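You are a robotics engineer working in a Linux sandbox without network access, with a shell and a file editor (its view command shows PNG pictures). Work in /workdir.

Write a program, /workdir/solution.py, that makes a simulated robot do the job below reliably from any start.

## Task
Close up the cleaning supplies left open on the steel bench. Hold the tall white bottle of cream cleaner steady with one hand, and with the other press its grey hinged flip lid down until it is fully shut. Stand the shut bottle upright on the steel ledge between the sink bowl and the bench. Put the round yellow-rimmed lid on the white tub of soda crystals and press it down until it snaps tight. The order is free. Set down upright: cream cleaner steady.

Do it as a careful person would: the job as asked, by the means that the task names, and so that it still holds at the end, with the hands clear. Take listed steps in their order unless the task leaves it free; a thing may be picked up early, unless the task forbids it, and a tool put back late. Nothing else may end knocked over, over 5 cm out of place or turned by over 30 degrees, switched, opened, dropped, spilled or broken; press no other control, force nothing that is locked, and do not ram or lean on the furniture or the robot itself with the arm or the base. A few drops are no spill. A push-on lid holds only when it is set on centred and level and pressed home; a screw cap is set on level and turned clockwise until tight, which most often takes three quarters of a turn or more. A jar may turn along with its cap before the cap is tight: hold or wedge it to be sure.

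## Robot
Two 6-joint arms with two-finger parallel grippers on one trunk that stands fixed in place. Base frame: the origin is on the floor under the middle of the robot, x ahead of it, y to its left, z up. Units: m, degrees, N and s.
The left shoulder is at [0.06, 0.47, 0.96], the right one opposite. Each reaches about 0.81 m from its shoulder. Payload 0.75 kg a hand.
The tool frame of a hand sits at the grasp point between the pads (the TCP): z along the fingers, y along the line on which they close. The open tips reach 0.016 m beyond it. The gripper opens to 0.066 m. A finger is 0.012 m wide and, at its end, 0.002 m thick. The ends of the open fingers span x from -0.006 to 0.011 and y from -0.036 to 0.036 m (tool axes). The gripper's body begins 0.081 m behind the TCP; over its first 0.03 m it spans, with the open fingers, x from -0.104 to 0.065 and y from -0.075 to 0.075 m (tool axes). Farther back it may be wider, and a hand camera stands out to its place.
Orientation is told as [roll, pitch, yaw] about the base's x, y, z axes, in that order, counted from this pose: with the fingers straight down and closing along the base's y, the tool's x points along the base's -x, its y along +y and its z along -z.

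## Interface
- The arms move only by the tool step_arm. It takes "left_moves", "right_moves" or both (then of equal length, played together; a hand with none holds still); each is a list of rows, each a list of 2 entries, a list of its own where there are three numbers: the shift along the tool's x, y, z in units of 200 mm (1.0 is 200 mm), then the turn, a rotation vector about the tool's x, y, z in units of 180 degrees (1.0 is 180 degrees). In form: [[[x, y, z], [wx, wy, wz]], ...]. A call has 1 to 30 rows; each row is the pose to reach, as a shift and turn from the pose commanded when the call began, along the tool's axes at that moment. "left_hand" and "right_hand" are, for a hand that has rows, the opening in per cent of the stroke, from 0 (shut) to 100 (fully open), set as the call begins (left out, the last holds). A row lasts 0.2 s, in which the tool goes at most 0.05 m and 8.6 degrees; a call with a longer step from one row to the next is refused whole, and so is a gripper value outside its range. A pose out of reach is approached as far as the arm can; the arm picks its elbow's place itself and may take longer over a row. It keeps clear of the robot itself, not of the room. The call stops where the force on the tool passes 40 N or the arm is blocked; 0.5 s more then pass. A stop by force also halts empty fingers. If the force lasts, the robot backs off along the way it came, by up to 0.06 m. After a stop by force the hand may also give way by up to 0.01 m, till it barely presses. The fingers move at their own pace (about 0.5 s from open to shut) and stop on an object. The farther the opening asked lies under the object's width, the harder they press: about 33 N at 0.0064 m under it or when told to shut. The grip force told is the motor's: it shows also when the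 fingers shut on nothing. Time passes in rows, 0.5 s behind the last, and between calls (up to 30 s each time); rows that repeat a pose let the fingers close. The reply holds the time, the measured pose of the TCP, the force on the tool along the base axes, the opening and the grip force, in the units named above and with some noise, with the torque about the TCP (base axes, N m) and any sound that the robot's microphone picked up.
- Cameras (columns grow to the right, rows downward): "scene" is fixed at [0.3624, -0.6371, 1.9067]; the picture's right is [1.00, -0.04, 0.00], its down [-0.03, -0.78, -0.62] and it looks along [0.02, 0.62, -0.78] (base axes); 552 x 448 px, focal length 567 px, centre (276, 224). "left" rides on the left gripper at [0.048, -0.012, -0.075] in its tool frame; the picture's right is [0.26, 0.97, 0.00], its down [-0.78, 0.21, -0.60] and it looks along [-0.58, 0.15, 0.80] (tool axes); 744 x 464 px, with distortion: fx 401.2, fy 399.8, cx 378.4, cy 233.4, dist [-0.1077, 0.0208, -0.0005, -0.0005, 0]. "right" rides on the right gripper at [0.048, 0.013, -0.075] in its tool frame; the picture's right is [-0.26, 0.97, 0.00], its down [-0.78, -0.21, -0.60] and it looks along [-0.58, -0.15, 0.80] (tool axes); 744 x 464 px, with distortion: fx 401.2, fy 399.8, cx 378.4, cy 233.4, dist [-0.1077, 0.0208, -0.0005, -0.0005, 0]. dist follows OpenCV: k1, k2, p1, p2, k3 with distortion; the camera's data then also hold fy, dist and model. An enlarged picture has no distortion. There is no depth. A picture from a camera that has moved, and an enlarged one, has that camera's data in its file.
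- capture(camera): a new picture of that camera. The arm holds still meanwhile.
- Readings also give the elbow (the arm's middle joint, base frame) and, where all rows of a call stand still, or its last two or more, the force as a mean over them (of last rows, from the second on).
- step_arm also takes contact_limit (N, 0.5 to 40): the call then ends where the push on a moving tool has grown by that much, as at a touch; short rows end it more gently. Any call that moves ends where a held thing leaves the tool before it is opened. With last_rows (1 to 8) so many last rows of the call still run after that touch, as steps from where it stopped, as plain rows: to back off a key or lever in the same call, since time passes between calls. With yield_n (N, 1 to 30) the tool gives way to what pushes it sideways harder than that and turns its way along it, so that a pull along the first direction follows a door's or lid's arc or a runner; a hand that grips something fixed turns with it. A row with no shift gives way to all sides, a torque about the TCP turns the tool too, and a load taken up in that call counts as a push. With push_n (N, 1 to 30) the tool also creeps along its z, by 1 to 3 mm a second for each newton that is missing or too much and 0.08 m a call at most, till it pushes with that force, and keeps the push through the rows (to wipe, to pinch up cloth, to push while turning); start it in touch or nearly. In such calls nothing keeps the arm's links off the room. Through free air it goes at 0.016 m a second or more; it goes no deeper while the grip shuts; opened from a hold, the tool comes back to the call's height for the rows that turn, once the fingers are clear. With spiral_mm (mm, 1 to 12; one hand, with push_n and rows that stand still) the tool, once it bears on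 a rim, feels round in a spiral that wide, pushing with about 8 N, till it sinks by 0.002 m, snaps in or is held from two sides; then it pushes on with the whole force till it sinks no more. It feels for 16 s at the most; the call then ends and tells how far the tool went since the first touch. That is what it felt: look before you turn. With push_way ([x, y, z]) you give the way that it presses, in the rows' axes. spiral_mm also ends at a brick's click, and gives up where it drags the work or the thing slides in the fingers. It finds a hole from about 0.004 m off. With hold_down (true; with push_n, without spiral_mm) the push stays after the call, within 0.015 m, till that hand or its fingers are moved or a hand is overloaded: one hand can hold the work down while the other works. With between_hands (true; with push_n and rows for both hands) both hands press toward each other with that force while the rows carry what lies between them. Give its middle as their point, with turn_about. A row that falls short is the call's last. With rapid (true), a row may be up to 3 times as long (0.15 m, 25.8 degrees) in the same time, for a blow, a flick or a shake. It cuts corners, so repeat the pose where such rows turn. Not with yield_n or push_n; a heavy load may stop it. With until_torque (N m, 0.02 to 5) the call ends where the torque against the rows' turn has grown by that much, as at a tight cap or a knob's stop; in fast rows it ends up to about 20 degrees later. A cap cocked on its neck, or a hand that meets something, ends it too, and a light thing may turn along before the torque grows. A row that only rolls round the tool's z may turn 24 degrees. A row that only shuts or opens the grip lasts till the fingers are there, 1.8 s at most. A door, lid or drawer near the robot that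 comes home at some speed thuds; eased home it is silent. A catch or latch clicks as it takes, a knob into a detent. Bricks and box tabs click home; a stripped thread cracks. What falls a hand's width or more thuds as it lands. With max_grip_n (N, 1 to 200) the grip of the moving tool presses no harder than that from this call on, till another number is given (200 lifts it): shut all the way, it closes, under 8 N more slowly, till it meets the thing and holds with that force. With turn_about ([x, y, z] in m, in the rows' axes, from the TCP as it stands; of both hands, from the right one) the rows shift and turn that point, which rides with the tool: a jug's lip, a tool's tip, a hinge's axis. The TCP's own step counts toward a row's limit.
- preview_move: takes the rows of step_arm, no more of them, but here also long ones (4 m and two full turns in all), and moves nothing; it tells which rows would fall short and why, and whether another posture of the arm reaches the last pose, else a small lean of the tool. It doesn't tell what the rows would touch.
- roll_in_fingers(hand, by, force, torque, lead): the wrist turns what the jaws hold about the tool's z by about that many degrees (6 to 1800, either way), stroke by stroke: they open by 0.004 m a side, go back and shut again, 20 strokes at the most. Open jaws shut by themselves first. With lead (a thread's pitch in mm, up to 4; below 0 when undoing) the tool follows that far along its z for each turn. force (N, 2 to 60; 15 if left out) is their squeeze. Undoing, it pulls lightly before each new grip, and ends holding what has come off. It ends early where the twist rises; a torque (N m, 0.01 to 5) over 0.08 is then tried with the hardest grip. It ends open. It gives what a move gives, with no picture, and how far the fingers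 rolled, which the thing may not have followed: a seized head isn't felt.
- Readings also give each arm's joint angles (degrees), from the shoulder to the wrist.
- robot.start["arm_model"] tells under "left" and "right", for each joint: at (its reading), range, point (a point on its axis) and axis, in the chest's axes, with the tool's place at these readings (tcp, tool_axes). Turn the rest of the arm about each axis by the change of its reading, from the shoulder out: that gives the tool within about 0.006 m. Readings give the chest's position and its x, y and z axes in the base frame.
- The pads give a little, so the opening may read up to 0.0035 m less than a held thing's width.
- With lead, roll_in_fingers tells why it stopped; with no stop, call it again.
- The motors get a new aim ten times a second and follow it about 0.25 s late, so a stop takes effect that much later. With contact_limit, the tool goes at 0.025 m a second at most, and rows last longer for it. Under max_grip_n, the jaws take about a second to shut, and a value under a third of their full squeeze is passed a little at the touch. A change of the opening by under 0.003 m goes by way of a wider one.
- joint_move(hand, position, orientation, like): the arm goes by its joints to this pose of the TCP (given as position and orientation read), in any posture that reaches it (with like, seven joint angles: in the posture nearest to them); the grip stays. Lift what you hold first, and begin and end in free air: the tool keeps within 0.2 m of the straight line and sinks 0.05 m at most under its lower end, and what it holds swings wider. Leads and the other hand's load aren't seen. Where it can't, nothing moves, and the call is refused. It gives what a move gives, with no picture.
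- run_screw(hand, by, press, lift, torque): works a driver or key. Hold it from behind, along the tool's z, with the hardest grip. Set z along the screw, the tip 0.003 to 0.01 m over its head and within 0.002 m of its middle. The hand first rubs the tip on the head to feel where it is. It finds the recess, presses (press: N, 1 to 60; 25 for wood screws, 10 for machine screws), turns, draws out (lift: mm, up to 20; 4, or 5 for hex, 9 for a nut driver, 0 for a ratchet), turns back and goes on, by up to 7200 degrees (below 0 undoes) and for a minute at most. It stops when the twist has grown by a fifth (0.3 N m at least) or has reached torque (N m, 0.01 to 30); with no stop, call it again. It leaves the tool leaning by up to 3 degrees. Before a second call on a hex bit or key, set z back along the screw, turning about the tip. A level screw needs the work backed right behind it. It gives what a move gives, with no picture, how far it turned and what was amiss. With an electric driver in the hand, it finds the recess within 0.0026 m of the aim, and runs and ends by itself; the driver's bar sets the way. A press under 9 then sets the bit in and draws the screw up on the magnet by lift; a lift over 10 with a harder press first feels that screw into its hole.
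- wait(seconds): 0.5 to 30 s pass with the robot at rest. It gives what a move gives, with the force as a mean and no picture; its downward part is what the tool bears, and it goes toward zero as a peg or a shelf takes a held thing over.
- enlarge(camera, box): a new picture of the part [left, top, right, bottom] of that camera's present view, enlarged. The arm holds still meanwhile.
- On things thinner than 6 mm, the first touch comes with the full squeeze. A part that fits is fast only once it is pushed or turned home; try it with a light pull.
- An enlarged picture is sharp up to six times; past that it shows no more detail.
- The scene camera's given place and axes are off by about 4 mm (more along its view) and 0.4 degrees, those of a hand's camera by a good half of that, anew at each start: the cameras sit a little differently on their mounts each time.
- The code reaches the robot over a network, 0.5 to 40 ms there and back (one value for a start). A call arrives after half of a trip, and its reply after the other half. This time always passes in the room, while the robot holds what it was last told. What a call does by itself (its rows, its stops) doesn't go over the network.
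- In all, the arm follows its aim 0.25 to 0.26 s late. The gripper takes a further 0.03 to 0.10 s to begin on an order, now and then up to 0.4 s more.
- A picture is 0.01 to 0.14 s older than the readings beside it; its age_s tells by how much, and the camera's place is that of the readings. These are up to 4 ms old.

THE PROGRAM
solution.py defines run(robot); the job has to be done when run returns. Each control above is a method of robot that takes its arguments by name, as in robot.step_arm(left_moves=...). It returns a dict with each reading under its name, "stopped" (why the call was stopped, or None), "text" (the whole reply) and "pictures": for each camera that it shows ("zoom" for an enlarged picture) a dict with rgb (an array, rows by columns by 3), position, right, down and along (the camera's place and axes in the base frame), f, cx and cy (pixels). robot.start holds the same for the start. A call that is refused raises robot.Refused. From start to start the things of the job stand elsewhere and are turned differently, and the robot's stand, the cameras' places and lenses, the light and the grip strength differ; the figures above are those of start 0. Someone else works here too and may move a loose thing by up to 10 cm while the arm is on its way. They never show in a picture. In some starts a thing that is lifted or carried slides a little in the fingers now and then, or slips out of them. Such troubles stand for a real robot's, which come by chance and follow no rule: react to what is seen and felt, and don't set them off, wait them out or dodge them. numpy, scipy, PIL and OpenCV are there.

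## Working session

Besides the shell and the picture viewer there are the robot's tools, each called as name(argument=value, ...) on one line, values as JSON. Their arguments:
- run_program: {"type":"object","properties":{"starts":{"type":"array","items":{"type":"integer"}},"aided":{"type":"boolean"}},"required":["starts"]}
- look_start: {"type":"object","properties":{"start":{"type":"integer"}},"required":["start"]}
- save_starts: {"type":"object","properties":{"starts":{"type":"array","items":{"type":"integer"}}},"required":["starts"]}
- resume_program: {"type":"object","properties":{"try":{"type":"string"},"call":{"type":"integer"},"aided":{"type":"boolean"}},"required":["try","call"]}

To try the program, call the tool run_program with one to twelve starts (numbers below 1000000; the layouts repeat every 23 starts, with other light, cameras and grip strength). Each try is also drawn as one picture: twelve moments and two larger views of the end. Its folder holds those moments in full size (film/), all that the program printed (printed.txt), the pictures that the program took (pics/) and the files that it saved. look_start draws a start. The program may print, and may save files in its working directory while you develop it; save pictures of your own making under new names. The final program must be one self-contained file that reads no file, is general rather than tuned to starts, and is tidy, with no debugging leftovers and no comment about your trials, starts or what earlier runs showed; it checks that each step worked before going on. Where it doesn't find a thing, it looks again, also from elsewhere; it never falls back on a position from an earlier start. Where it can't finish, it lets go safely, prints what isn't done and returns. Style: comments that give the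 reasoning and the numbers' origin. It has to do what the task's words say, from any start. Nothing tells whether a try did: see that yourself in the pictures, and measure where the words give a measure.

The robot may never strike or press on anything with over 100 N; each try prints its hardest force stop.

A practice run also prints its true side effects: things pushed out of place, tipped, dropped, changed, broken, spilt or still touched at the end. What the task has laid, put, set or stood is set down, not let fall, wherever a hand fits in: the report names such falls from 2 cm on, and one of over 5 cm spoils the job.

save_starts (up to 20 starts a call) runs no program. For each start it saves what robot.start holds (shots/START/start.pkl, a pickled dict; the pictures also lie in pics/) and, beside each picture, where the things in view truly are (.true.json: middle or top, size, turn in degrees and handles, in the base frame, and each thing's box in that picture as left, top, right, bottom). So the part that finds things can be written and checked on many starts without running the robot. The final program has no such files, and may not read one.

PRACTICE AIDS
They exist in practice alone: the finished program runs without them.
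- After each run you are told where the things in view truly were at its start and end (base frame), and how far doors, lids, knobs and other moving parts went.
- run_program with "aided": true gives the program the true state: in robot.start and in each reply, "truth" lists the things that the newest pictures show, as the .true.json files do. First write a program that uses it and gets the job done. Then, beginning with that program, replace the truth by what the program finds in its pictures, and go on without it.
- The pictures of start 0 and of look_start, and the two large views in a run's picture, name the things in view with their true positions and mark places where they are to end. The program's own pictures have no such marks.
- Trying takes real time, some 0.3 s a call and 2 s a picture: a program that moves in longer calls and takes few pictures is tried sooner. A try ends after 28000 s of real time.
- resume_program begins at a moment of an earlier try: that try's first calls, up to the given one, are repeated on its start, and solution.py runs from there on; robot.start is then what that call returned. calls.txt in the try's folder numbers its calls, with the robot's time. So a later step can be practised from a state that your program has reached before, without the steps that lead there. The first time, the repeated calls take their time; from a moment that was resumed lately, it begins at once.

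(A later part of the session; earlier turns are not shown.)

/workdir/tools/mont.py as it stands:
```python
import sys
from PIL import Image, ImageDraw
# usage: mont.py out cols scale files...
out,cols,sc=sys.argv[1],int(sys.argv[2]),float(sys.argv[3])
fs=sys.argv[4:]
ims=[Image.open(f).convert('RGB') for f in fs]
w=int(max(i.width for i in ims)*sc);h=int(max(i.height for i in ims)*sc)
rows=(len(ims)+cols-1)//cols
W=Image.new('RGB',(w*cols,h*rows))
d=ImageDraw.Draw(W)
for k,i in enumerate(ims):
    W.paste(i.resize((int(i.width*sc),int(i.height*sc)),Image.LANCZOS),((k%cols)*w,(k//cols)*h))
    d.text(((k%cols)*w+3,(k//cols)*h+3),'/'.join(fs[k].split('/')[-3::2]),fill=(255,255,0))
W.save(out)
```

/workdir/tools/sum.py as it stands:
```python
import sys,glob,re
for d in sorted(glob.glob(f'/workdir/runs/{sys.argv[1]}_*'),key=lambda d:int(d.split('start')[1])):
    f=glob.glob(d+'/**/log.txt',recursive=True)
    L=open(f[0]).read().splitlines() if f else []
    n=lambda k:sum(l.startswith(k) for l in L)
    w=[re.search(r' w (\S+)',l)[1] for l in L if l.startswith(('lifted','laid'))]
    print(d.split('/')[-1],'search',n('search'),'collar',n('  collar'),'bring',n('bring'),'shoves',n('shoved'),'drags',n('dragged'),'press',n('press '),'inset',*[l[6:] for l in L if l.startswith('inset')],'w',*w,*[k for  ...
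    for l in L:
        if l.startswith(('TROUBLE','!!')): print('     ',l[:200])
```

run_program(starts=[40,41,42,43,44,45,46,47,48,49,50,51])

```text
start 40: the program ran to its end; ended at 175 s after 116 calls; force stops 0; side effects: none; picture: runs/040_start40/film.png
truly, at the start (base frame, m): cream cleaner bottle middle [0.432, -0.069, 1.036], turned 80.0 degrees; cream cleaner flip lid middle [0.421, -0.075, 1.193], turned to 50.0 degrees (shut 0.0, open 165.0); sink ledge top [0.69, 0.195, 0.88], turned -90.0 degrees; soda crystals tub middle [0.471, -0.201, 0.942], turned 88.0 degrees; lid middle [0.47, -0.33, 0.893], turned -90.0 degrees
truly, at the end (base frame, m): cream cleaner bottle middle [0.683, 0.186, 1.028], turned 112.0 degrees; cream cleaner flip lid middle [0.683, 0.186, 1.177], turned to -0.0 degrees (shut 0.0, open 165.0); soda crystals tub middle [0.476, -0.201, 0.942], turned 88.0 degrees; folding stool middle [0.099, 0.612, 0.518], turned -90.0 degrees
truly, parts that move: cream cleaner flip lid turns from 0 (shut) to 165 (open) degrees: 50 at the start, -0 to 50 on the way, -0 at the end; dish soap dispenser push pad slides from 0 (shut) to 12 (open) mm: -0 at the start, -0 to -0 on the way, -0 at the end; spray trigger turns from 0 (shut) to 20 (open) degrees: -0 at the start, -0 to -0 on the way, -0 at the end; tap lever turns from 0 (shut) to 38 (open) degrees: 0 at the start, 0 to 0 on the way, 0 at the end; tap spout turns from -55 (shut) to 55 (open) degrees: 0 at the start, 0 to 0 on the way, 0 at the end; glasswasher start button slides from 0 (shut) to 2 (open) mm: -0 at the start, -0 to -0 on the way, -0 at the end; glasswasher program dial turns from 0 (shut) to 240 (open) degrees: 0 at the start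, 0 to 0 on the way, 0 at the end; glasswasher power button slides from 0 (shut) to 2 (open) mm: -0 at the start, -0 to -0 on the way, -0 at the end
flip lid: the right camera does not see the bottle's cap
All done.

start 41: the program ran to its end; ended at 275 s after 220 calls; force stops 0; side effects: tub with lid was pushed out of place; picture: runs/040_start41/film.png
truly, at the start (base frame, m): cream cleaner bottle middle [0.49, 0.076, 1.036], turned -2.0 degrees; cream cleaner flip lid middle [0.483, 0.086, 1.193], turned to 50.0 degrees (shut 0.0, open 165.0); sink ledge top [0.59, 0.245, 0.88], turned -90.0 degrees; soda crystals tub middle [0.362, -0.144, 0.942], turned 5.0 degrees; lid middle [0.37, -0.28, 0.893], turned -90.0 degrees; teaspoon middle [0.53, -0.585, 0.895], turned -88.0 degrees; dish brush middle [0.578, -0.48, 0.908], turned 86.0 degrees
truly, at the end (base frame, m): cream cleaner bottle middle [0.592, 0.251, 1.028], turned 20.0 degrees; cream cleaner flip lid middle [0.593, 0.251, 1.177], turned to -0.0 degrees (shut 0.0, open 165.0); sink ledge top [0.59, 0.245, 0.88], turned -90.0 degrees; soda crystals tub middle [0.434, -0.284, 0.942], turned 10.0 degrees; cereal bowl middle [0.585, -0.73, 0.922], turned -90.0 degrees; folding stool middle [-0.001, 0.662, 0.518], turned -90.0 degrees
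truly, parts that move: cream cleaner flip lid turns from 0 (shut) to 165 (open) degrees: 50 at the start, -0 to 50 on the way, -0 at the end; dish soap dispenser push pad slides from 0 (shut) to 12 (open) mm: -0 at the start, -0 to -0 on the way, -0 at the end; spray trigger turns from 0 (shut) to 20 (open) degrees: -0 at the start, -0 to -0 on the way, -0 at the end; tap spout turns from -55 (shut) to 55 (open) degrees: 0 at the start, 0 to 0 on the way, 0 at the end
tub: the lid does not lie on the tub
tub: the tub's lid is not to be seen on the bench
tub: the tub's lid is not to be seen on the bench
tub: the tub's lid is not to be seen on the bench
Not done: the tub is not closed

start 42: the program ran to its end; ended at 176 s after 115 calls; force stops 0; side effects: none; picture: runs/040_start42/film.png
truly, at the start (base frame, m): cream cleaner bottle middle [0.513, 0.085, 1.036], turned 54.0 degrees; cream cleaner flip lid middle [0.501, 0.085, 1.193], turned to 50.0 degrees (shut 0.0, open 165.0); sink ledge top [0.64, 0.245, 0.88], turned -90.0 degrees; soda crystals tub middle [0.387, -0.108, 0.942], turned 132.0 degrees; lid middle [0.42, -0.28, 0.893], turned -90.0 degrees; teaspoon middle [0.58, -0.585, 0.895], turned -88.0 degrees; dish brush middle [0.628, -0.48, 0.908], turned 86.0 degrees
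truly, at the end (base frame, m): cream cleaner bottle middle [0.633, 0.226, 1.028], turned 74.0 degrees; cream cleaner flip lid middle [0.633, 0.226, 1.177], turned to -0.0 degrees (shut 0.0, open 165.0); sink ledge top [0.64, 0.245, 0.88], turned -90.0 degrees; soda crystals tub middle [0.39, -0.108, 0.942], turned 131.0 degrees; teaspoon middle [0.58, -0.585, 0.895], turned -88.0 degrees
truly, parts that move: cream cleaner flip lid turns from 0 (shut) to 165 (open) degrees: 50 at the start, -0 to 50 on the way, -0 at the end; dish soap dispenser push pad slides from 0 (shut) to 12 (open) mm: -0 at the start, -0 to -0 on the way, -0 at the end; tap lever turns from 0 (shut) to 38 (open) degrees: 0 at the start, 0 to 0 on the way, 0 at the end; tap spout turns from -55 (shut) to 55 (open) degrees: 0 at the start, 0 to 0 on the way, 0 at the end; spray trigger turns from 0 (shut) to 20 (open) degrees: -0 at the start, -0 to -0 on the way, -0 at the end; glasswasher program dial turns from 0 (shut) to 240 (open) degrees: 0 at the start, 0 to 0 on the way, 0 at the end; top drawer slides from 0 (shut) to 420 (open) mm: 0 at the start, 0 to 0 on the way, 0 at the end
All done.

start 43: the program ran to its end; ended at 162 s after 102 calls; force stops 0; side effects: none; picture: runs/040_start43/film.png
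truly, at the start (base frame, m): cream cleaner bottle middle [0.375, -0.027, 1.036], turned -87.0 degrees; cream cleaner flip lid middle [0.384, -0.019, 1.193], turned to 50.0 degrees (shut 0.0, open 165.0); sink ledge top [0.64, 0.295, 0.88], turned -90.0 degrees; soda crystals tub middle [0.48, -0.08, 0.942], turned -87.0 degrees; lid middle [0.42, -0.23, 0.893], turned -90.0 degrees; teaspoon middle [0.58, -0.535, 0.895], turned -88.0 degrees; dish brush middle [0.628, -0.43, 0.908], turned 86.0 degrees
truly, at the end (base frame, m): cream cleaner bottle middle [0.643, 0.307, 1.028], turned -39.0 degrees; cream cleaner flip lid middle [0.643, 0.307, 1.177], turned to -0.0 degrees (shut 0.0, open 165.0); sink ledge top [0.64, 0.295, 0.88], turned -90.0 degrees; soda crystals tub middle [0.481, -0.08, 0.942], turned -87.0 degrees; teaspoon middle [0.58, -0.535, 0.895], turned -88.0 degrees; folding stool middle [0.049, 0.712, 0.518], turned -90.0 degrees
truly, parts that move: cream cleaner flip lid turns from 0 (shut) to 165 (open) degrees: 50 at the start, -0 to 50 on the way, -0 at the end; dish soap dispenser push pad slides from 0 (shut) to 12 (open) mm: -0 at the start, -0 to -0 on the way, -0 at the end; spray trigger turns from 0 (shut) to 20 (open) degrees: -0 at the start, -0 to -0 on the way, -0 at the end; tap lever turns from 0 (shut) to 38 (open) degrees: 0 at the start, 0 to 0 on the way, 0 at the end; tap spout turns from -55 (shut) to 55 (open) degrees: 0 at the start, 0 to 0 on the way, 0 at the end; glasswasher program dial turns from 0 (shut) to 240 (open) degrees: 0 at the start, 0 to 0 on the way, 0 at the end
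All done.

start 44: the program ran to its end; ended at 193 s after 134 calls; force stops 0; side effects: none; picture: runs/040_start44/film.png
truly, at the start (base frame, m): cream cleaner bottle middle [0.35, -0.001, 1.036], turned -113.0 degrees; cream cleaner flip lid middle [0.362, 0.002, 1.193], turned to 50.0 degrees (shut 0.0, open 165.0); sink ledge top [0.64, 0.195, 0.88], turned -90.0 degrees; soda crystals tub middle [0.422, -0.179, 0.942], turned 169.0 degrees; lid middle [0.42, -0.33, 0.893], turned -90.0 degrees; dish brush middle [0.628, -0.53, 0.908], turned 86.0 degrees; teaspoon middle [0.58, -0.635, 0.895], turned -88.0 degrees
truly, at the end (base frame, m): cream cleaner bottle middle [0.652, 0.183, 1.028], turned -82.0 degrees; cream cleaner flip lid middle [0.651, 0.183, 1.177], turned to -0.0 degrees (shut 0.0, open 165.0); soda crystals tub middle [0.431, -0.179, 0.942], turned 169.0 degrees; folding stool middle [0.049, 0.612, 0.518], turned -90.0 degrees
truly, parts that move: cream cleaner flip lid turns from 0 (shut) to 165 (open) degrees: 50 at the start, -0 to 50 on the way, -0 at the end; spray trigger turns from 0 (shut) to 20 (open) degrees: -0 at the start, -0 to -0 on the way, -0 at the end; tap lever turns from 0 (shut) to 38 (open) degrees: 0 at the start, 0 to 0 on the way, 0 at the end; tap spout turns from -55 (shut) to 55 (open) degrees: 0 at the start, 0 to 0 on the way, 0 at the end; dish soap dispenser push pad slides from 0 (shut) to 12 (open) mm: -0 at the start, -0 to -0 on the way, -0 at the end
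flip lid: the right camera does not see the bottle's cap
All done.

start 45: the program ran to its end; ended at 171 s after 116 calls; force stops 0; side effects: none; picture: runs/040_start45/film.png
truly, at the start (base frame, m): cream cleaner bottle middle [0.533, 0.014, 1.036], turned -171.0 degrees; cream cleaner flip lid middle [0.542, 0.006, 1.193], turned to 50.0 degrees (shut 0.0, open 165.0); sink ledge top [0.64, 0.195, 0.88], turned -90.0 degrees; soda crystals tub middle [0.393, -0.126, 0.942], turned 25.0 degrees; lid middle [0.42, -0.33, 0.893], turned -90.0 degrees; dish brush middle [0.628, -0.53, 0.908], turned 86.0 degrees; teaspoon middle [0.58, -0.635, 0.895], turned -88.0 degrees
truly, at the end (base frame, m): cream cleaner bottle middle [0.631, 0.195, 1.028], turned -141.0 degrees; cream cleaner flip lid middle [0.63, 0.195, 1.177], turned to -0.0 degrees (shut 0.0, open 165.0); soda crystals tub middle [0.399, -0.125, 0.942], turned 25.0 degrees; folding stool middle [0.049, 0.612, 0.518], turned -90.0 degrees
truly, parts that move: cream cleaner flip lid turns from 0 (shut) to 165 (open) degrees: 50 at the start, -0 to 50 on the way, -0 at the end; dish soap dispenser push pad slides from 0 (shut) to 12 (open) mm: -0 at the start, -0 to -0 on the way, -0 at the end; spray trigger turns from 0 (shut) to 20 (open) degrees: -0 at the start, -0 to -0 on the way, -0 at the end; tap lever turns from 0 (shut) to 38 (open) degrees: 0 at the start, 0 to 0 on the way, 0 at the end; tap spout turns from -55 (shut) to 55 (open) degrees: 0 at the start, 0 to 0 on the way, 0 at the end
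All done.

start 46: the program ran to its end; ended at 158 s after 100 calls; force stops 1, the hardest at 40 N; side effects: none; picture: runs/040_start46/film.png
truly, at the start (base frame, m): cream cleaner bottle middle [0.472, -0.05, 1.036], turned -175.0 degrees; cream cleaner flip lid middle [0.48, -0.059, 1.193], turned to 50.0 degrees (shut 0.0, open 165.0); sink ledge top [0.69, 0.245, 0.88], turned -90.0 degrees; soda crystals tub middle [0.53, -0.15, 0.942], turned -90.0 degrees; lid middle [0.47, -0.28, 0.893], turned -90.0 degrees; teaspoon middle [0.63, -0.585, 0.895], turned -88.0 degrees
truly, at the end (base frame, m): cream cleaner bottle middle [0.685, 0.253, 1.028], turned -135.0 degrees; cream cleaner flip lid middle [0.684, 0.253, 1.177], turned to -0.0 degrees (shut 0.0, open 165.0); sink ledge top [0.69, 0.245, 0.88], turned -90.0 degrees; soda crystals tub middle [0.533, -0.149, 0.942], turned -90.0 degrees; folding stool middle [0.099, 0.662, 0.518], turned -90.0 degrees
truly, parts that move: cream cleaner flip lid turns from 0 (shut) to 165 (open) degrees: 50 at the start, -0 to 50 on the way, -0 at the end; dish soap dispenser push pad slides from 0 (shut) to 12 (open) mm: -0 at the start, -0 to -0 on the way, -0 at the end; tap lever turns from 0 (shut) to 38 (open) degrees: 0 at the start, 0 to 0 on the way, 0 at the end; tap spout turns from -55 (shut) to 55 (open) degrees: 0 at the start, 0 to 0 on the way, 0 at the end; spray trigger turns from 0 (shut) to 20 (open) degrees: -0 at the start, -0 to -0 on the way, -0 at the end; glasswasher start button slides from 0 (shut) to 2 (open) mm: -0 at the start, -0 to -0 on the way, -0 at the end; glasswasher program dial turns from 0 (shut) to 240 (open) degrees: 0 at the start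, 0 to 0 on the way, 0 at the end; glasswasher power button slides from 0 (shut) to 2 (open) mm: -0 at the start, -0 to -0 on the way, -0 at the end
All done.

start 47: the program ran to its end; ended at 176 s after 111 calls; force stops 0; side effects: none; picture: runs/040_start47/film.png
truly, at the start (base frame, m): cream cleaner bottle middle [0.36, 0.032, 1.036], turned 147.0 degrees; cream cleaner flip lid middle [0.361, 0.02, 1.193], turned to 50.0 degrees (shut 0.0, open 165.0); sink ledge top [0.59, 0.245, 0.88], turned -90.0 degrees; soda crystals tub middle [0.389, -0.103, 0.942], turned 105.0 degrees; lid middle [0.37, -0.28, 0.893], turned -90.0 degrees; dish brush middle [0.578, -0.48, 0.908], turned 86.0 degrees; teaspoon middle [0.53, -0.585, 0.895], turned -88.0 degrees
truly, at the end (base frame, m): cream cleaner bottle middle [0.598, 0.227, 1.028], turned 179.0 degrees; cream cleaner flip lid middle [0.598, 0.227, 1.177], turned to -0.0 degrees (shut 0.0, open 165.0); sink ledge top [0.59, 0.245, 0.88], turned -90.0 degrees; soda crystals tub middle [0.391, -0.103, 0.942], turned 105.0 degrees; teaspoon middle [0.53, -0.585, 0.895], turned -88.0 degrees; cereal bowl middle [0.585, -0.73, 0.922], turned -90.0 degrees
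truly, parts that move: cream cleaner flip lid turns from 0 (shut) to 165 (open) degrees: 50 at the start, -0 to 50 on the way, -0 at the end; dish soap dispenser push pad slides from 0 (shut) to 12 (open) mm: -0 at the start, -0 to -0 on the way, -0 at the end; spray trigger turns from 0 (shut) to 20 (open) degrees: -0 at the start, -0 to -0 on the way, -0 at the end; tap spout turns from -55 (shut) to 55 (open) degrees: 0 at the start, 0 to 0 on the way, 0 at the end; top drawer slides from 0 (shut) to 420 (open) mm: 0 at the start, 0 to 0 on the way, 0 at the end
flip lid: the bottle has been moved
All done.

start 48: the program ran to its end; ended at 168 s after 109 calls; force stops 0; side effects: none; picture: runs/040_start48/film.png
truly, at the start (base frame, m): cream cleaner bottle middle [0.441, 0.019, 1.036], turned -128.0 degrees; cream cleaner flip lid middle [0.453, 0.019, 1.193], turned to 50.0 degrees (shut 0.0, open 165.0); sink ledge top [0.64, 0.245, 0.88], turned -90.0 degrees; soda crystals tub middle [0.349, -0.135, 0.942], turned 0.0 degrees; lid middle [0.42, -0.28, 0.893], turned -90.0 degrees; teaspoon middle [0.58, -0.585, 0.895], turned -88.0 degrees; dish brush middle [0.628, -0.48, 0.908], turned 86.0 degrees
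truly, at the end (base frame, m): cream cleaner bottle middle [0.646, 0.239, 1.028], turned -89.0 degrees; cream cleaner flip lid middle [0.645, 0.239, 1.177], turned to -0.0 degrees (shut 0.0, open 165.0); soda crystals tub middle [0.36, -0.133, 0.942], turned 0.0 degrees; teaspoon middle [0.58, -0.585, 0.895], turned -88.0 degrees
truly, parts that move: cream cleaner flip lid turns from 0 (shut) to 165 (open) degrees: 50 at the start, -0 to 50 on the way, -0 at the end; dish soap dispenser push pad slides from 0 (shut) to 12 (open) mm: -0 at the start, -0 to -0 on the way, -0 at the end; spray trigger turns from 0 (shut) to 20 (open) degrees: -0 at the start, -0 to -0 on the way, -0 at the end; tap spout turns from -55 (shut) to 55 (open) degrees: 0 at the start, 0 to 0 on the way, 0 at the end; glasswasher program dial turns from 0 (shut) to 240 (open) degrees: 0 at the start, 0 to 0 on the way, 0 at the end; top drawer slides from 0 (shut) to 420 (open) mm: 0 at the start, 0 to 0 on the way, 0 at the end; glasswasher start button slides from 0 (shut) to 2 (open) mm: -0 at the start, -0 to -0 on the way, -0 at the end
All done.

start 49: the program ran to its end; ended at 177 s after 118 calls; force stops 0; side effects: none; picture: runs/040_start49/film.png
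truly, at the start (base frame, m): cream cleaner bottle middle [0.416, 0.089, 1.036], turned -179.0 degrees; cream cleaner flip lid middle [0.424, 0.079, 1.193], turned to 50.0 degrees (shut 0.0, open 165.0); soda crystals tub middle [0.37, -0.062, 0.942], turned -161.0 degrees; teaspoon middle [0.53, -0.535, 0.895], turned -88.0 degrees; lid middle [0.37, -0.23, 0.893], turned -90.0 degrees; dish brush middle [0.578, -0.43, 0.908], turned 86.0 degrees; cereal bowl middle [0.585, -0.68, 0.922], turned -90.0 degrees
truly, at the end (base frame, m): cream cleaner bottle middle [0.592, 0.289, 1.028], turned -149.0 degrees; cream cleaner flip lid middle [0.591, 0.29, 1.177], turned to -0.0 degrees (shut 0.0, open 165.0); soda crystals tub middle [0.372, -0.06, 0.942], turned -162.0 degrees; teaspoon middle [0.53, -0.535, 0.895], turned -88.0 degrees; cereal bowl middle [0.585, -0.68, 0.922], turned -90.0 degrees
truly, parts that move: cream cleaner flip lid turns from 0 (shut) to 165 (open) degrees: 50 at the start, -0 to 50 on the way, -0 at the end; dish soap dispenser push pad slides from 0 (shut) to 12 (open) mm: -0 at the start, -0 to -0 on the way, -0 at the end; spray trigger turns from 0 (shut) to 20 (open) degrees: -0 at the start, -0 to -0 on the way, -0 at the end; tap lever turns from 0 (shut) to 38 (open) degrees: 0 at the start, 0 to 0 on the way, 0 at the end; tap spout turns from -55 (shut) to 55 (open) degrees: 0 at the start, 0 to 0 on the way, 0 at the end; glasswasher program dial turns from 0 (shut) to 240 (open) degrees: 0 at the start, 0 to 0 on the way, 0 at the end
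All done.

start 50: the program ran to its end; ended at 157 s after 99 calls; force stops 0; side effects: none; picture: runs/040_start50/film.png
truly, at the start (base frame, m): cream cleaner bottle middle [0.4, 0.021, 1.036], turned -22.0 degrees; cream cleaner flip lid middle [0.397, 0.033, 1.193], turned to 50.0 degrees (shut 0.0, open 165.0); sink ledge top [0.59, 0.245, 0.88], turned -90.0 degrees; soda crystals tub middle [0.359, -0.134, 0.942], turned -109.0 degrees; lid middle [0.37, -0.28, 0.893], turned -90.0 degrees; teaspoon middle [0.53, -0.585, 0.895], turned -88.0 degrees; dish brush middle [0.578, -0.48, 0.908], turned 86.0 degrees
truly, at the end (base frame, m): cream cleaner bottle middle [0.583, 0.248, 1.028], turned 5.0 degrees; cream cleaner flip lid middle [0.584, 0.248, 1.177], turned to -0.0 degrees (shut 0.0, open 165.0); soda crystals tub middle [0.363, -0.132, 0.942], turned -109.0 degrees; teaspoon middle [0.53, -0.585, 0.895], turned -88.0 degrees; cereal bowl middle [0.585, -0.73, 0.922], turned -90.0 degrees
truly, parts that move: cream cleaner flip lid turns from 0 (shut) to 165 (open) degrees: 50 at the start, -0 to 50 on the way, -0 at the end; dish soap dispenser push pad slides from 0 (shut) to 12 (open) mm: -0 at the start, -0 to -0 on the way, -0 at the end; spray trigger turns from 0 (shut) to 20 (open) degrees: -0 at the start, -0 to -0 on the way, -0 at the end; tap spout turns from -55 (shut) to 55 (open) degrees: 0 at the start, 0 to 0 on the way, 0 at the end; top drawer slides from 0 (shut) to 420 (open) mm: 0 at the start, 0 to 0 on the way, 0 at the end
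All done.

start 51: the program ran to its end; ended at 217 s after 144 calls; force stops 0; side effects: none; picture: runs/040_start51/film.png
truly, at the start (base frame, m): cream cleaner bottle middle [0.396, 0.068, 1.036], turned -71.0 degrees; cream cleaner flip lid middle [0.403, 0.078, 1.193], turned to 50.0 degrees (shut 0.0, open 165.0); sink ledge top [0.69, 0.295, 0.88], turned -90.0 degrees; soda crystals tub middle [0.413, -0.092, 0.942], turned -5.0 degrees; lid middle [0.47, -0.23, 0.893], turned -90.0 degrees; teaspoon middle [0.63, -0.535, 0.895], turned -88.0 degrees
truly, at the end (base frame, m): cream cleaner bottle middle [0.679, 0.285, 1.028], turned -36.0 degrees; cream cleaner flip lid middle [0.679, 0.284, 1.177], turned to -0.0 degrees (shut 0.0, open 165.0); soda crystals tub middle [0.419, -0.09, 0.942], turned -5.0 degrees
truly, parts that move: cream cleaner flip lid turns from 0 (shut) to 165 (open) degrees: 50 at the start, -0 to 50 on the way, -0 at the end; dish soap dispenser push pad slides from 0 (shut) to 12 (open) mm: -0 at the start, -0 to -0 on the way, -0 at the end; spray trigger turns from 0 (shut) to 20 (open) degrees: -0 at the start, -0 to -0 on the way, -0 at the end; tap spout turns from -55 (shut) to 55 (open) degrees: 0 at the start, 0 to 0 on the way, 0 at the end; tap lever turns from 0 (shut) to 38 (open) degrees: 0 at the start, 0 to 0 on the way, 0 at the end; glasswasher start button slides from 0 (shut) to 2 (open) mm: -0 at the start, -0 to -0 on the way, -0 at the end; glasswasher program dial turns from 0 (shut) to 240 (open) degrees: 0 at the start, 0 to 0 on the way, 0 at the end; top drawer slides from 0 (shut) to 420 (open) mm: 0 at the start, 0 to 0 on the way, 0 at the end
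ledge: the left camera does not see the bottle's cap
ledge: the left camera does not see the bottle's cap
ledge: the bottle has been moved
ledge: the bottle has been moved
Not done: the bottle does not stand on the ledge
```

```bash
cd /workdir; python tools/sum.py 040
```

```text
040_start40 search 2 collar 11 bring 0 shoves 2 drags 0 press 1 inset 135 18 w 0.0053 0.0052 click snap
      TROUBLE flip lid: the right camera does not see the bottle's cap
040_start41 search 1 collar 14 bring 1 shoves 6 drags 0 press 0 inset 133 17 w 0.0051 0.0051 click
      TROUBLE tub: the lid does not lie on the tub
      TROUBLE tub: the tub's lid is not to be seen on the bench
      TROUBLE tub: the tub's lid is not to be seen on the bench
      TROUBLE tub: the tub's lid is not to be seen on the bench
040_start42 search 1 collar 13 bring 1 shoves 2 drags 0 press 1 inset 131 18 w 0.0054 0.0054 click snap
040_start43 search 1 collar 10 bring 0 shoves 2 drags 0 press 2 inset 136 14 w 0.0054 0.0055 click snap
040_start44 search 2 collar 12 bring 0 shoves 3 drags 0 press 1 inset 130 17 w 0.0059 0.0061 click snap
      TROUBLE flip lid: the right camera does not see the bottle's cap
040_start45 search 1 collar 13 bring 1 shoves 2 drags 0 press 1 inset 131 15 w 0.0042 0.0042 click snap
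040_start46 search 1 collar 8 bring 0 shoves 2 drags 0 press 1 inset 132 14 w 0.0045 0.0045 click snap
      !! ['stopped in row 4 (left hand): the force on the tool passed its limit at 40 N (the readings are from after the stop); the commanded pose is now the measured one']
040_start47 search 2 collar 11 bring 0 shoves 2 drags 0 press 2 inset 133 17 w 0.0056 0.0055 click snap
      TROUBLE flip lid: the bottle has been moved
040_start48 search 1 collar 9 bring 0 shoves 3 drags 0 press 1 inset 131 16 w 0.0056 0.0056 click snap
040_start49 search 1 collar 13 bring 1 shoves 2 drags 0 press 2 inset 133 15 w 0.0057 0.0057 click snap
040_start50 search 1 collar 9 bring 0 shoves 2 drags 0 press 2 inset 131 17 w 0.0056 0.0057 click snap
040_start51 search 4 collar 16 bring 0 shoves 2 drags 0 press 2 inset 131 18 w 0.0045 0.0046 click snap
      TROUBLE ledge: the left camera does not see the bottle's cap
      TROUBLE ledge: the left camera does not see the bottle's cap
      TROUBLE ledge: the bottle has been moved
      TROUBLE ledge: the bottle has been moved
```

```bash
cd /workdir; grep -E "^tub|sight|watch|^laid|shoved|^  lid" runs/040_start41/log.txt | sed -n 6,40p | sed 's/np.float[0-9]*//g; s/array//g' | cut -c1-150; python tools/mont.py view/a.png 4 0.7 $(ls runs/040_start41/pics/*zoom.png | sed -n '1,12p')
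```

```text
  lid [ 0.2463 -0.3076  0.89  ] [ 1.4 -1.4] 231
  lid [ 0.2472 -0.3079  0.8907] [ 1.5 -1.4] 192
  sight 0.02 [((0.41), ([  3., -11.]))]
  sight 0.13 [((0.3), ([  3., -11.])), ((0.18), ([-126.,   32.])), ((0.17), ([-101.,  -19.]))]
  sight 0.02 [((0.41), ([  3., -11.]))]
  watch: lid (([-35.6,  36.8,  45.8]), ([7.9, 8.3]), 229)
  sight 0.02 [((0.4), ([ 0., -1.]))]
  sight 0.13 [((0.32), ([0., 0.])), ((0.18), ([-104.,   -8.])), ((0.18), ([-126.,   42.]))]
  sight 0.02 [((0.41), ([ 0., -1.]))]
  watch: lid (([-35.5,  37.8,  43.2]), ([8. , 8.5]), 181)
  sight 0.02 [((0.36), ([ 1., -1.]))]
  sight 0.13 [((0.27), ([0., 0.])), ((0.18), ([-115.,   -5.])), ((0.18), ([-106.,  -59.]))]
  sight 0.02 [((0.36), ([ 1., -1.]))]
  watch: lid (([-26.9,   1.6,  47.6]), ([8.4, 8.9]), 228)
  sight 0.02 [((0.35), ([ 2., -1.]))]
  sight 0.13 [((0.25), ([0., 0.])), ((0.2), ([-128.,   -8.])), ((0.19), ([-104.,  -53.]))]
  sight 0.02 [((0.35), ([ 1., -1.]))]
  watch: lid (([-25.5,  -1. ,  22.9]), ([8.5, 9.1]), 228)
  sight 0.02 [((0.36), ([ 1., -1.]))]
  sight 0.13 [((0.26), ([0., 0.])), ((0.2), ([-130.,   38.])), ((0.19), ([-130.,   -3.]))]
  sight 0.02 [((0.36), ([ 1., -1.]))]
  watch: lid (([-26.8,   3. ,  23.2]), ([8.7, 8.1]), 228)
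laid right [ 0.2873 -0.1706  1.0118] c-p [-0.  0. -0.] F [-0.  1.  8.] w 0.0051 q [ 85.  12. 126. -89.  89.  48.]  heard: click
  sight 0.02 [((0.59), ([ 2., -1.]))]
  watch: lid (([-29.5,  -2.1,  -1.6]), ([-9.6,  2.8]), 240)
  lid [ 0.3327 -0.1788  1.0023] [-4.7 -7.7] 223
shoved right [ 0.3049 -0.1751  1.0031] c-p [6. 1. 5.] F [-11. -11.  -3.] w 0.0299 q [ 57.   0. 102. -13.  70.  63.]  heard: click [37. -2. -0.]
  sight 0.02 [((0.65), ([12.,  2.]))]
  watch: lid (([-3.2, 16.4, -4.5]), ([-2.7,  7.9]), 240)
  lid [ 0.3751 -0.1572  0.9977] [ 2.1 -3.5] 240
shoved right [ 0.3624 -0.1181  1.0034] c-p [ 3. -7. 13.] F [ 7. 14.  2.] w 0.0003 q [49. 11. 89. -0. 65.  3.]  heard: click [  6. -23.  -0.]
  sight 0.02 [((0.15), ([  9., -20.]))]
  sight 0.13 [((0.57), ([ 13., -42.])), ((0.16), ([ 80., -99.])), ((0.15), ([ 40., -61.]))]
  sight 0.02 [((0.67), ([ 12., -42.]))]
  watch: lid (([-11.6,  28.3,   2.7]), ([-6.1, 13.6]), 240)
```

View /workdir/view/a.png

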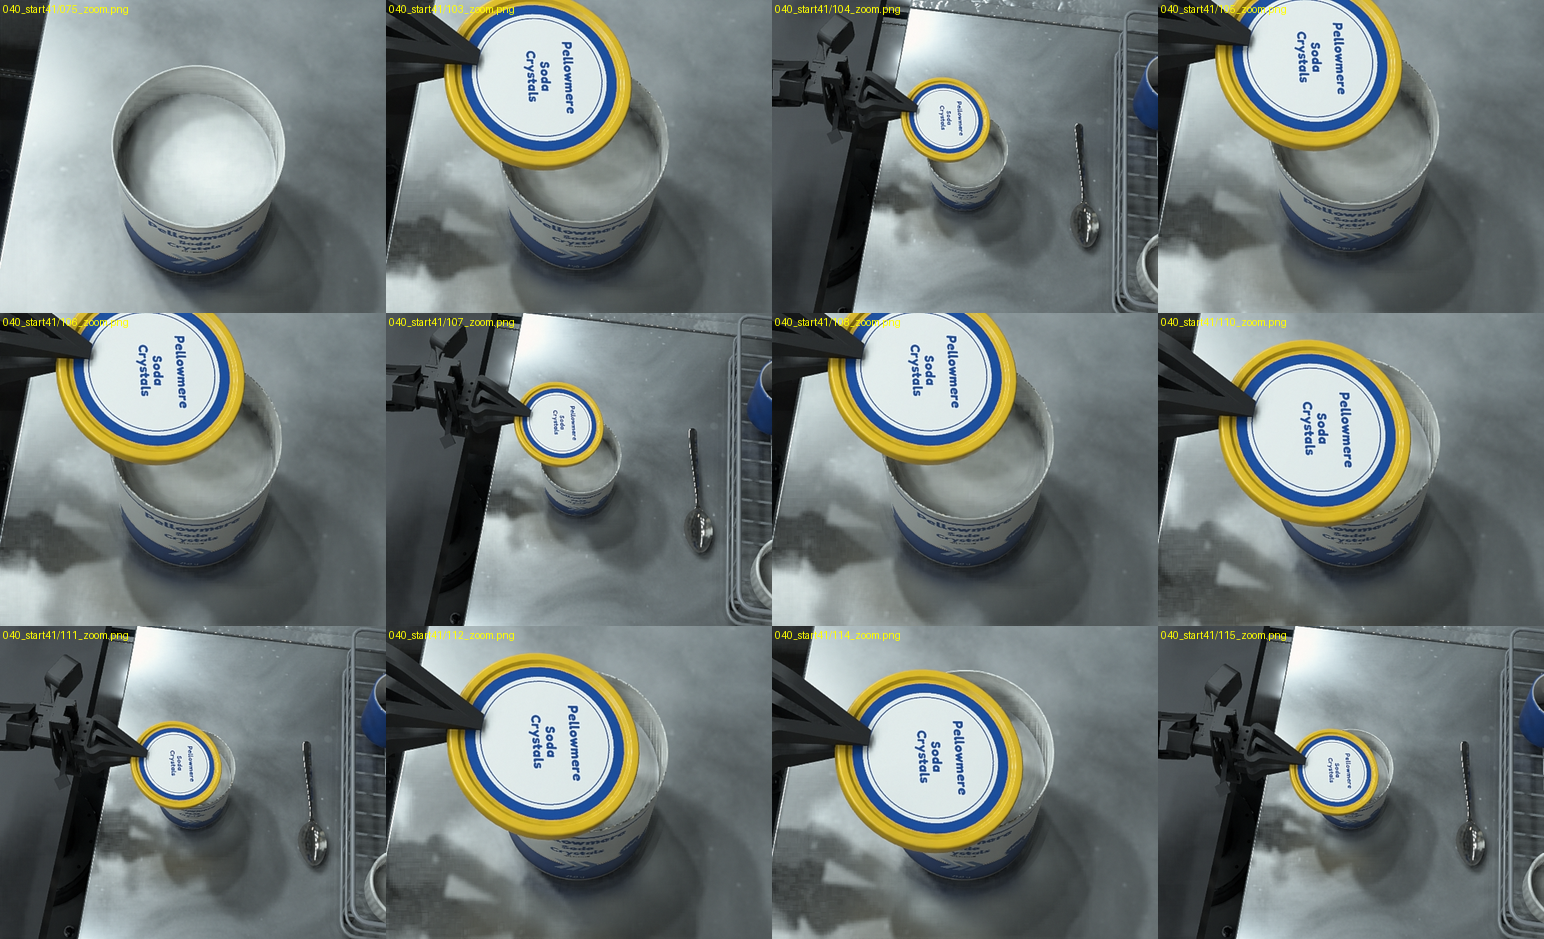

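```bash
cd /workdir && grep -E "^tub|^inset|^shoved|bring" runs/040_start41/log.txt | sed 's/np.float[0-9]*//g; s/array//g' | cut -c1-170; ls runs/040_start41/pics/ | grep png | sed -n '32,56p' | tr '\n' ' '; python tools/mont.py view/a.png 4 0.55 $(ls runs/040_start41/pics/*.png | grep -E "/1(2[5-9]|[3-8][0-9])_" | head -12)
```

```text
bring to [0.4404 0.0307 1.1701] tub [ 0.3615 -0.288   0.995 ]
tub 0.72 (([ 0.3613, -0.1456,  0.9983]), ([ 0.0482, -0.1367,  0.9894]))
inset 133
shoved right [ 0.3083 -0.2813  0.9109] c-p [-0.  0.  7.] F [11.  9. -3.] w 0.0402 q [ 44.  -8. 130. -15.  47.  53.]  heard: click [-115.   -0.   -0.]
inset 17
shoved right [ 0.3049 -0.1751  1.0031] c-p [6. 1. 5.] F [-11. -11.  -3.] w 0.0299 q [ 57.   0. 102. -13.  70.  63.]  heard: click [37. -2. -0.]
shoved right [ 0.3624 -0.1181  1.0034] c-p [ 3. -7. 13.] F [ 7. 14.  2.] w 0.0003 q [49. 11. 89. -0. 65.  3.]  heard: click [  6. -23.  -0.]
shoved right [ 0.3662 -0.1628  0.9964] c-p [ 4. -6. 14.] F [ 8. 15.  4.] w 0.0001 q [45.  6. 96. -0. 63.  1.]  heard: click [ 15. -35.  -0.]
shoved right [ 0.3679 -0.2181  1.006 ] c-p [ 6. -2.  4.] F [-8. -4.  0.] w 0.03 q [ 47.   7.  93. -15.  79.  89.]  heard: click [ 31. -26.  -0.]
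shoved right [ 0.4371 -0.2165  1.0063] c-p [ 1. -7. 11.] F [13. 14.  7.] w 0.0002 q [34.  9. 91. -0. 65.  2.]  heard: click [ -1. -25.  -0.]
tub 0.64 (([ 0.4323, -0.2804,  0.9926]), ([-0.0117,  0.0043,  0.9999]))
tub 0.64 (([ 0.4323, -0.2804,  0.9925]), ([-0.0116,  0.0044,  0.9999]))
tub 0.64 (([ 0.4323, -0.2804,  0.9925]), ([-0.0111,  0.004 ,  0.9999]))
106_zoom.png 107_zoom.png 108_zoom.png 110_zoom.png 111_zoom.png 112_zoom.png 114_zoom.png 115_zoom.png 116_zoom.png 118_zoom.png 119_zoom.png 120_zoom.png 131_zoom.png 134_right.png 142_zoom.png 144_right.png 153_zoom.png 154_zoom.png 155_zoom.png 157_right.png 165_zoom.png 166_zoom.png 167_zoom.png 169_right.png 177_zoom.png 
```

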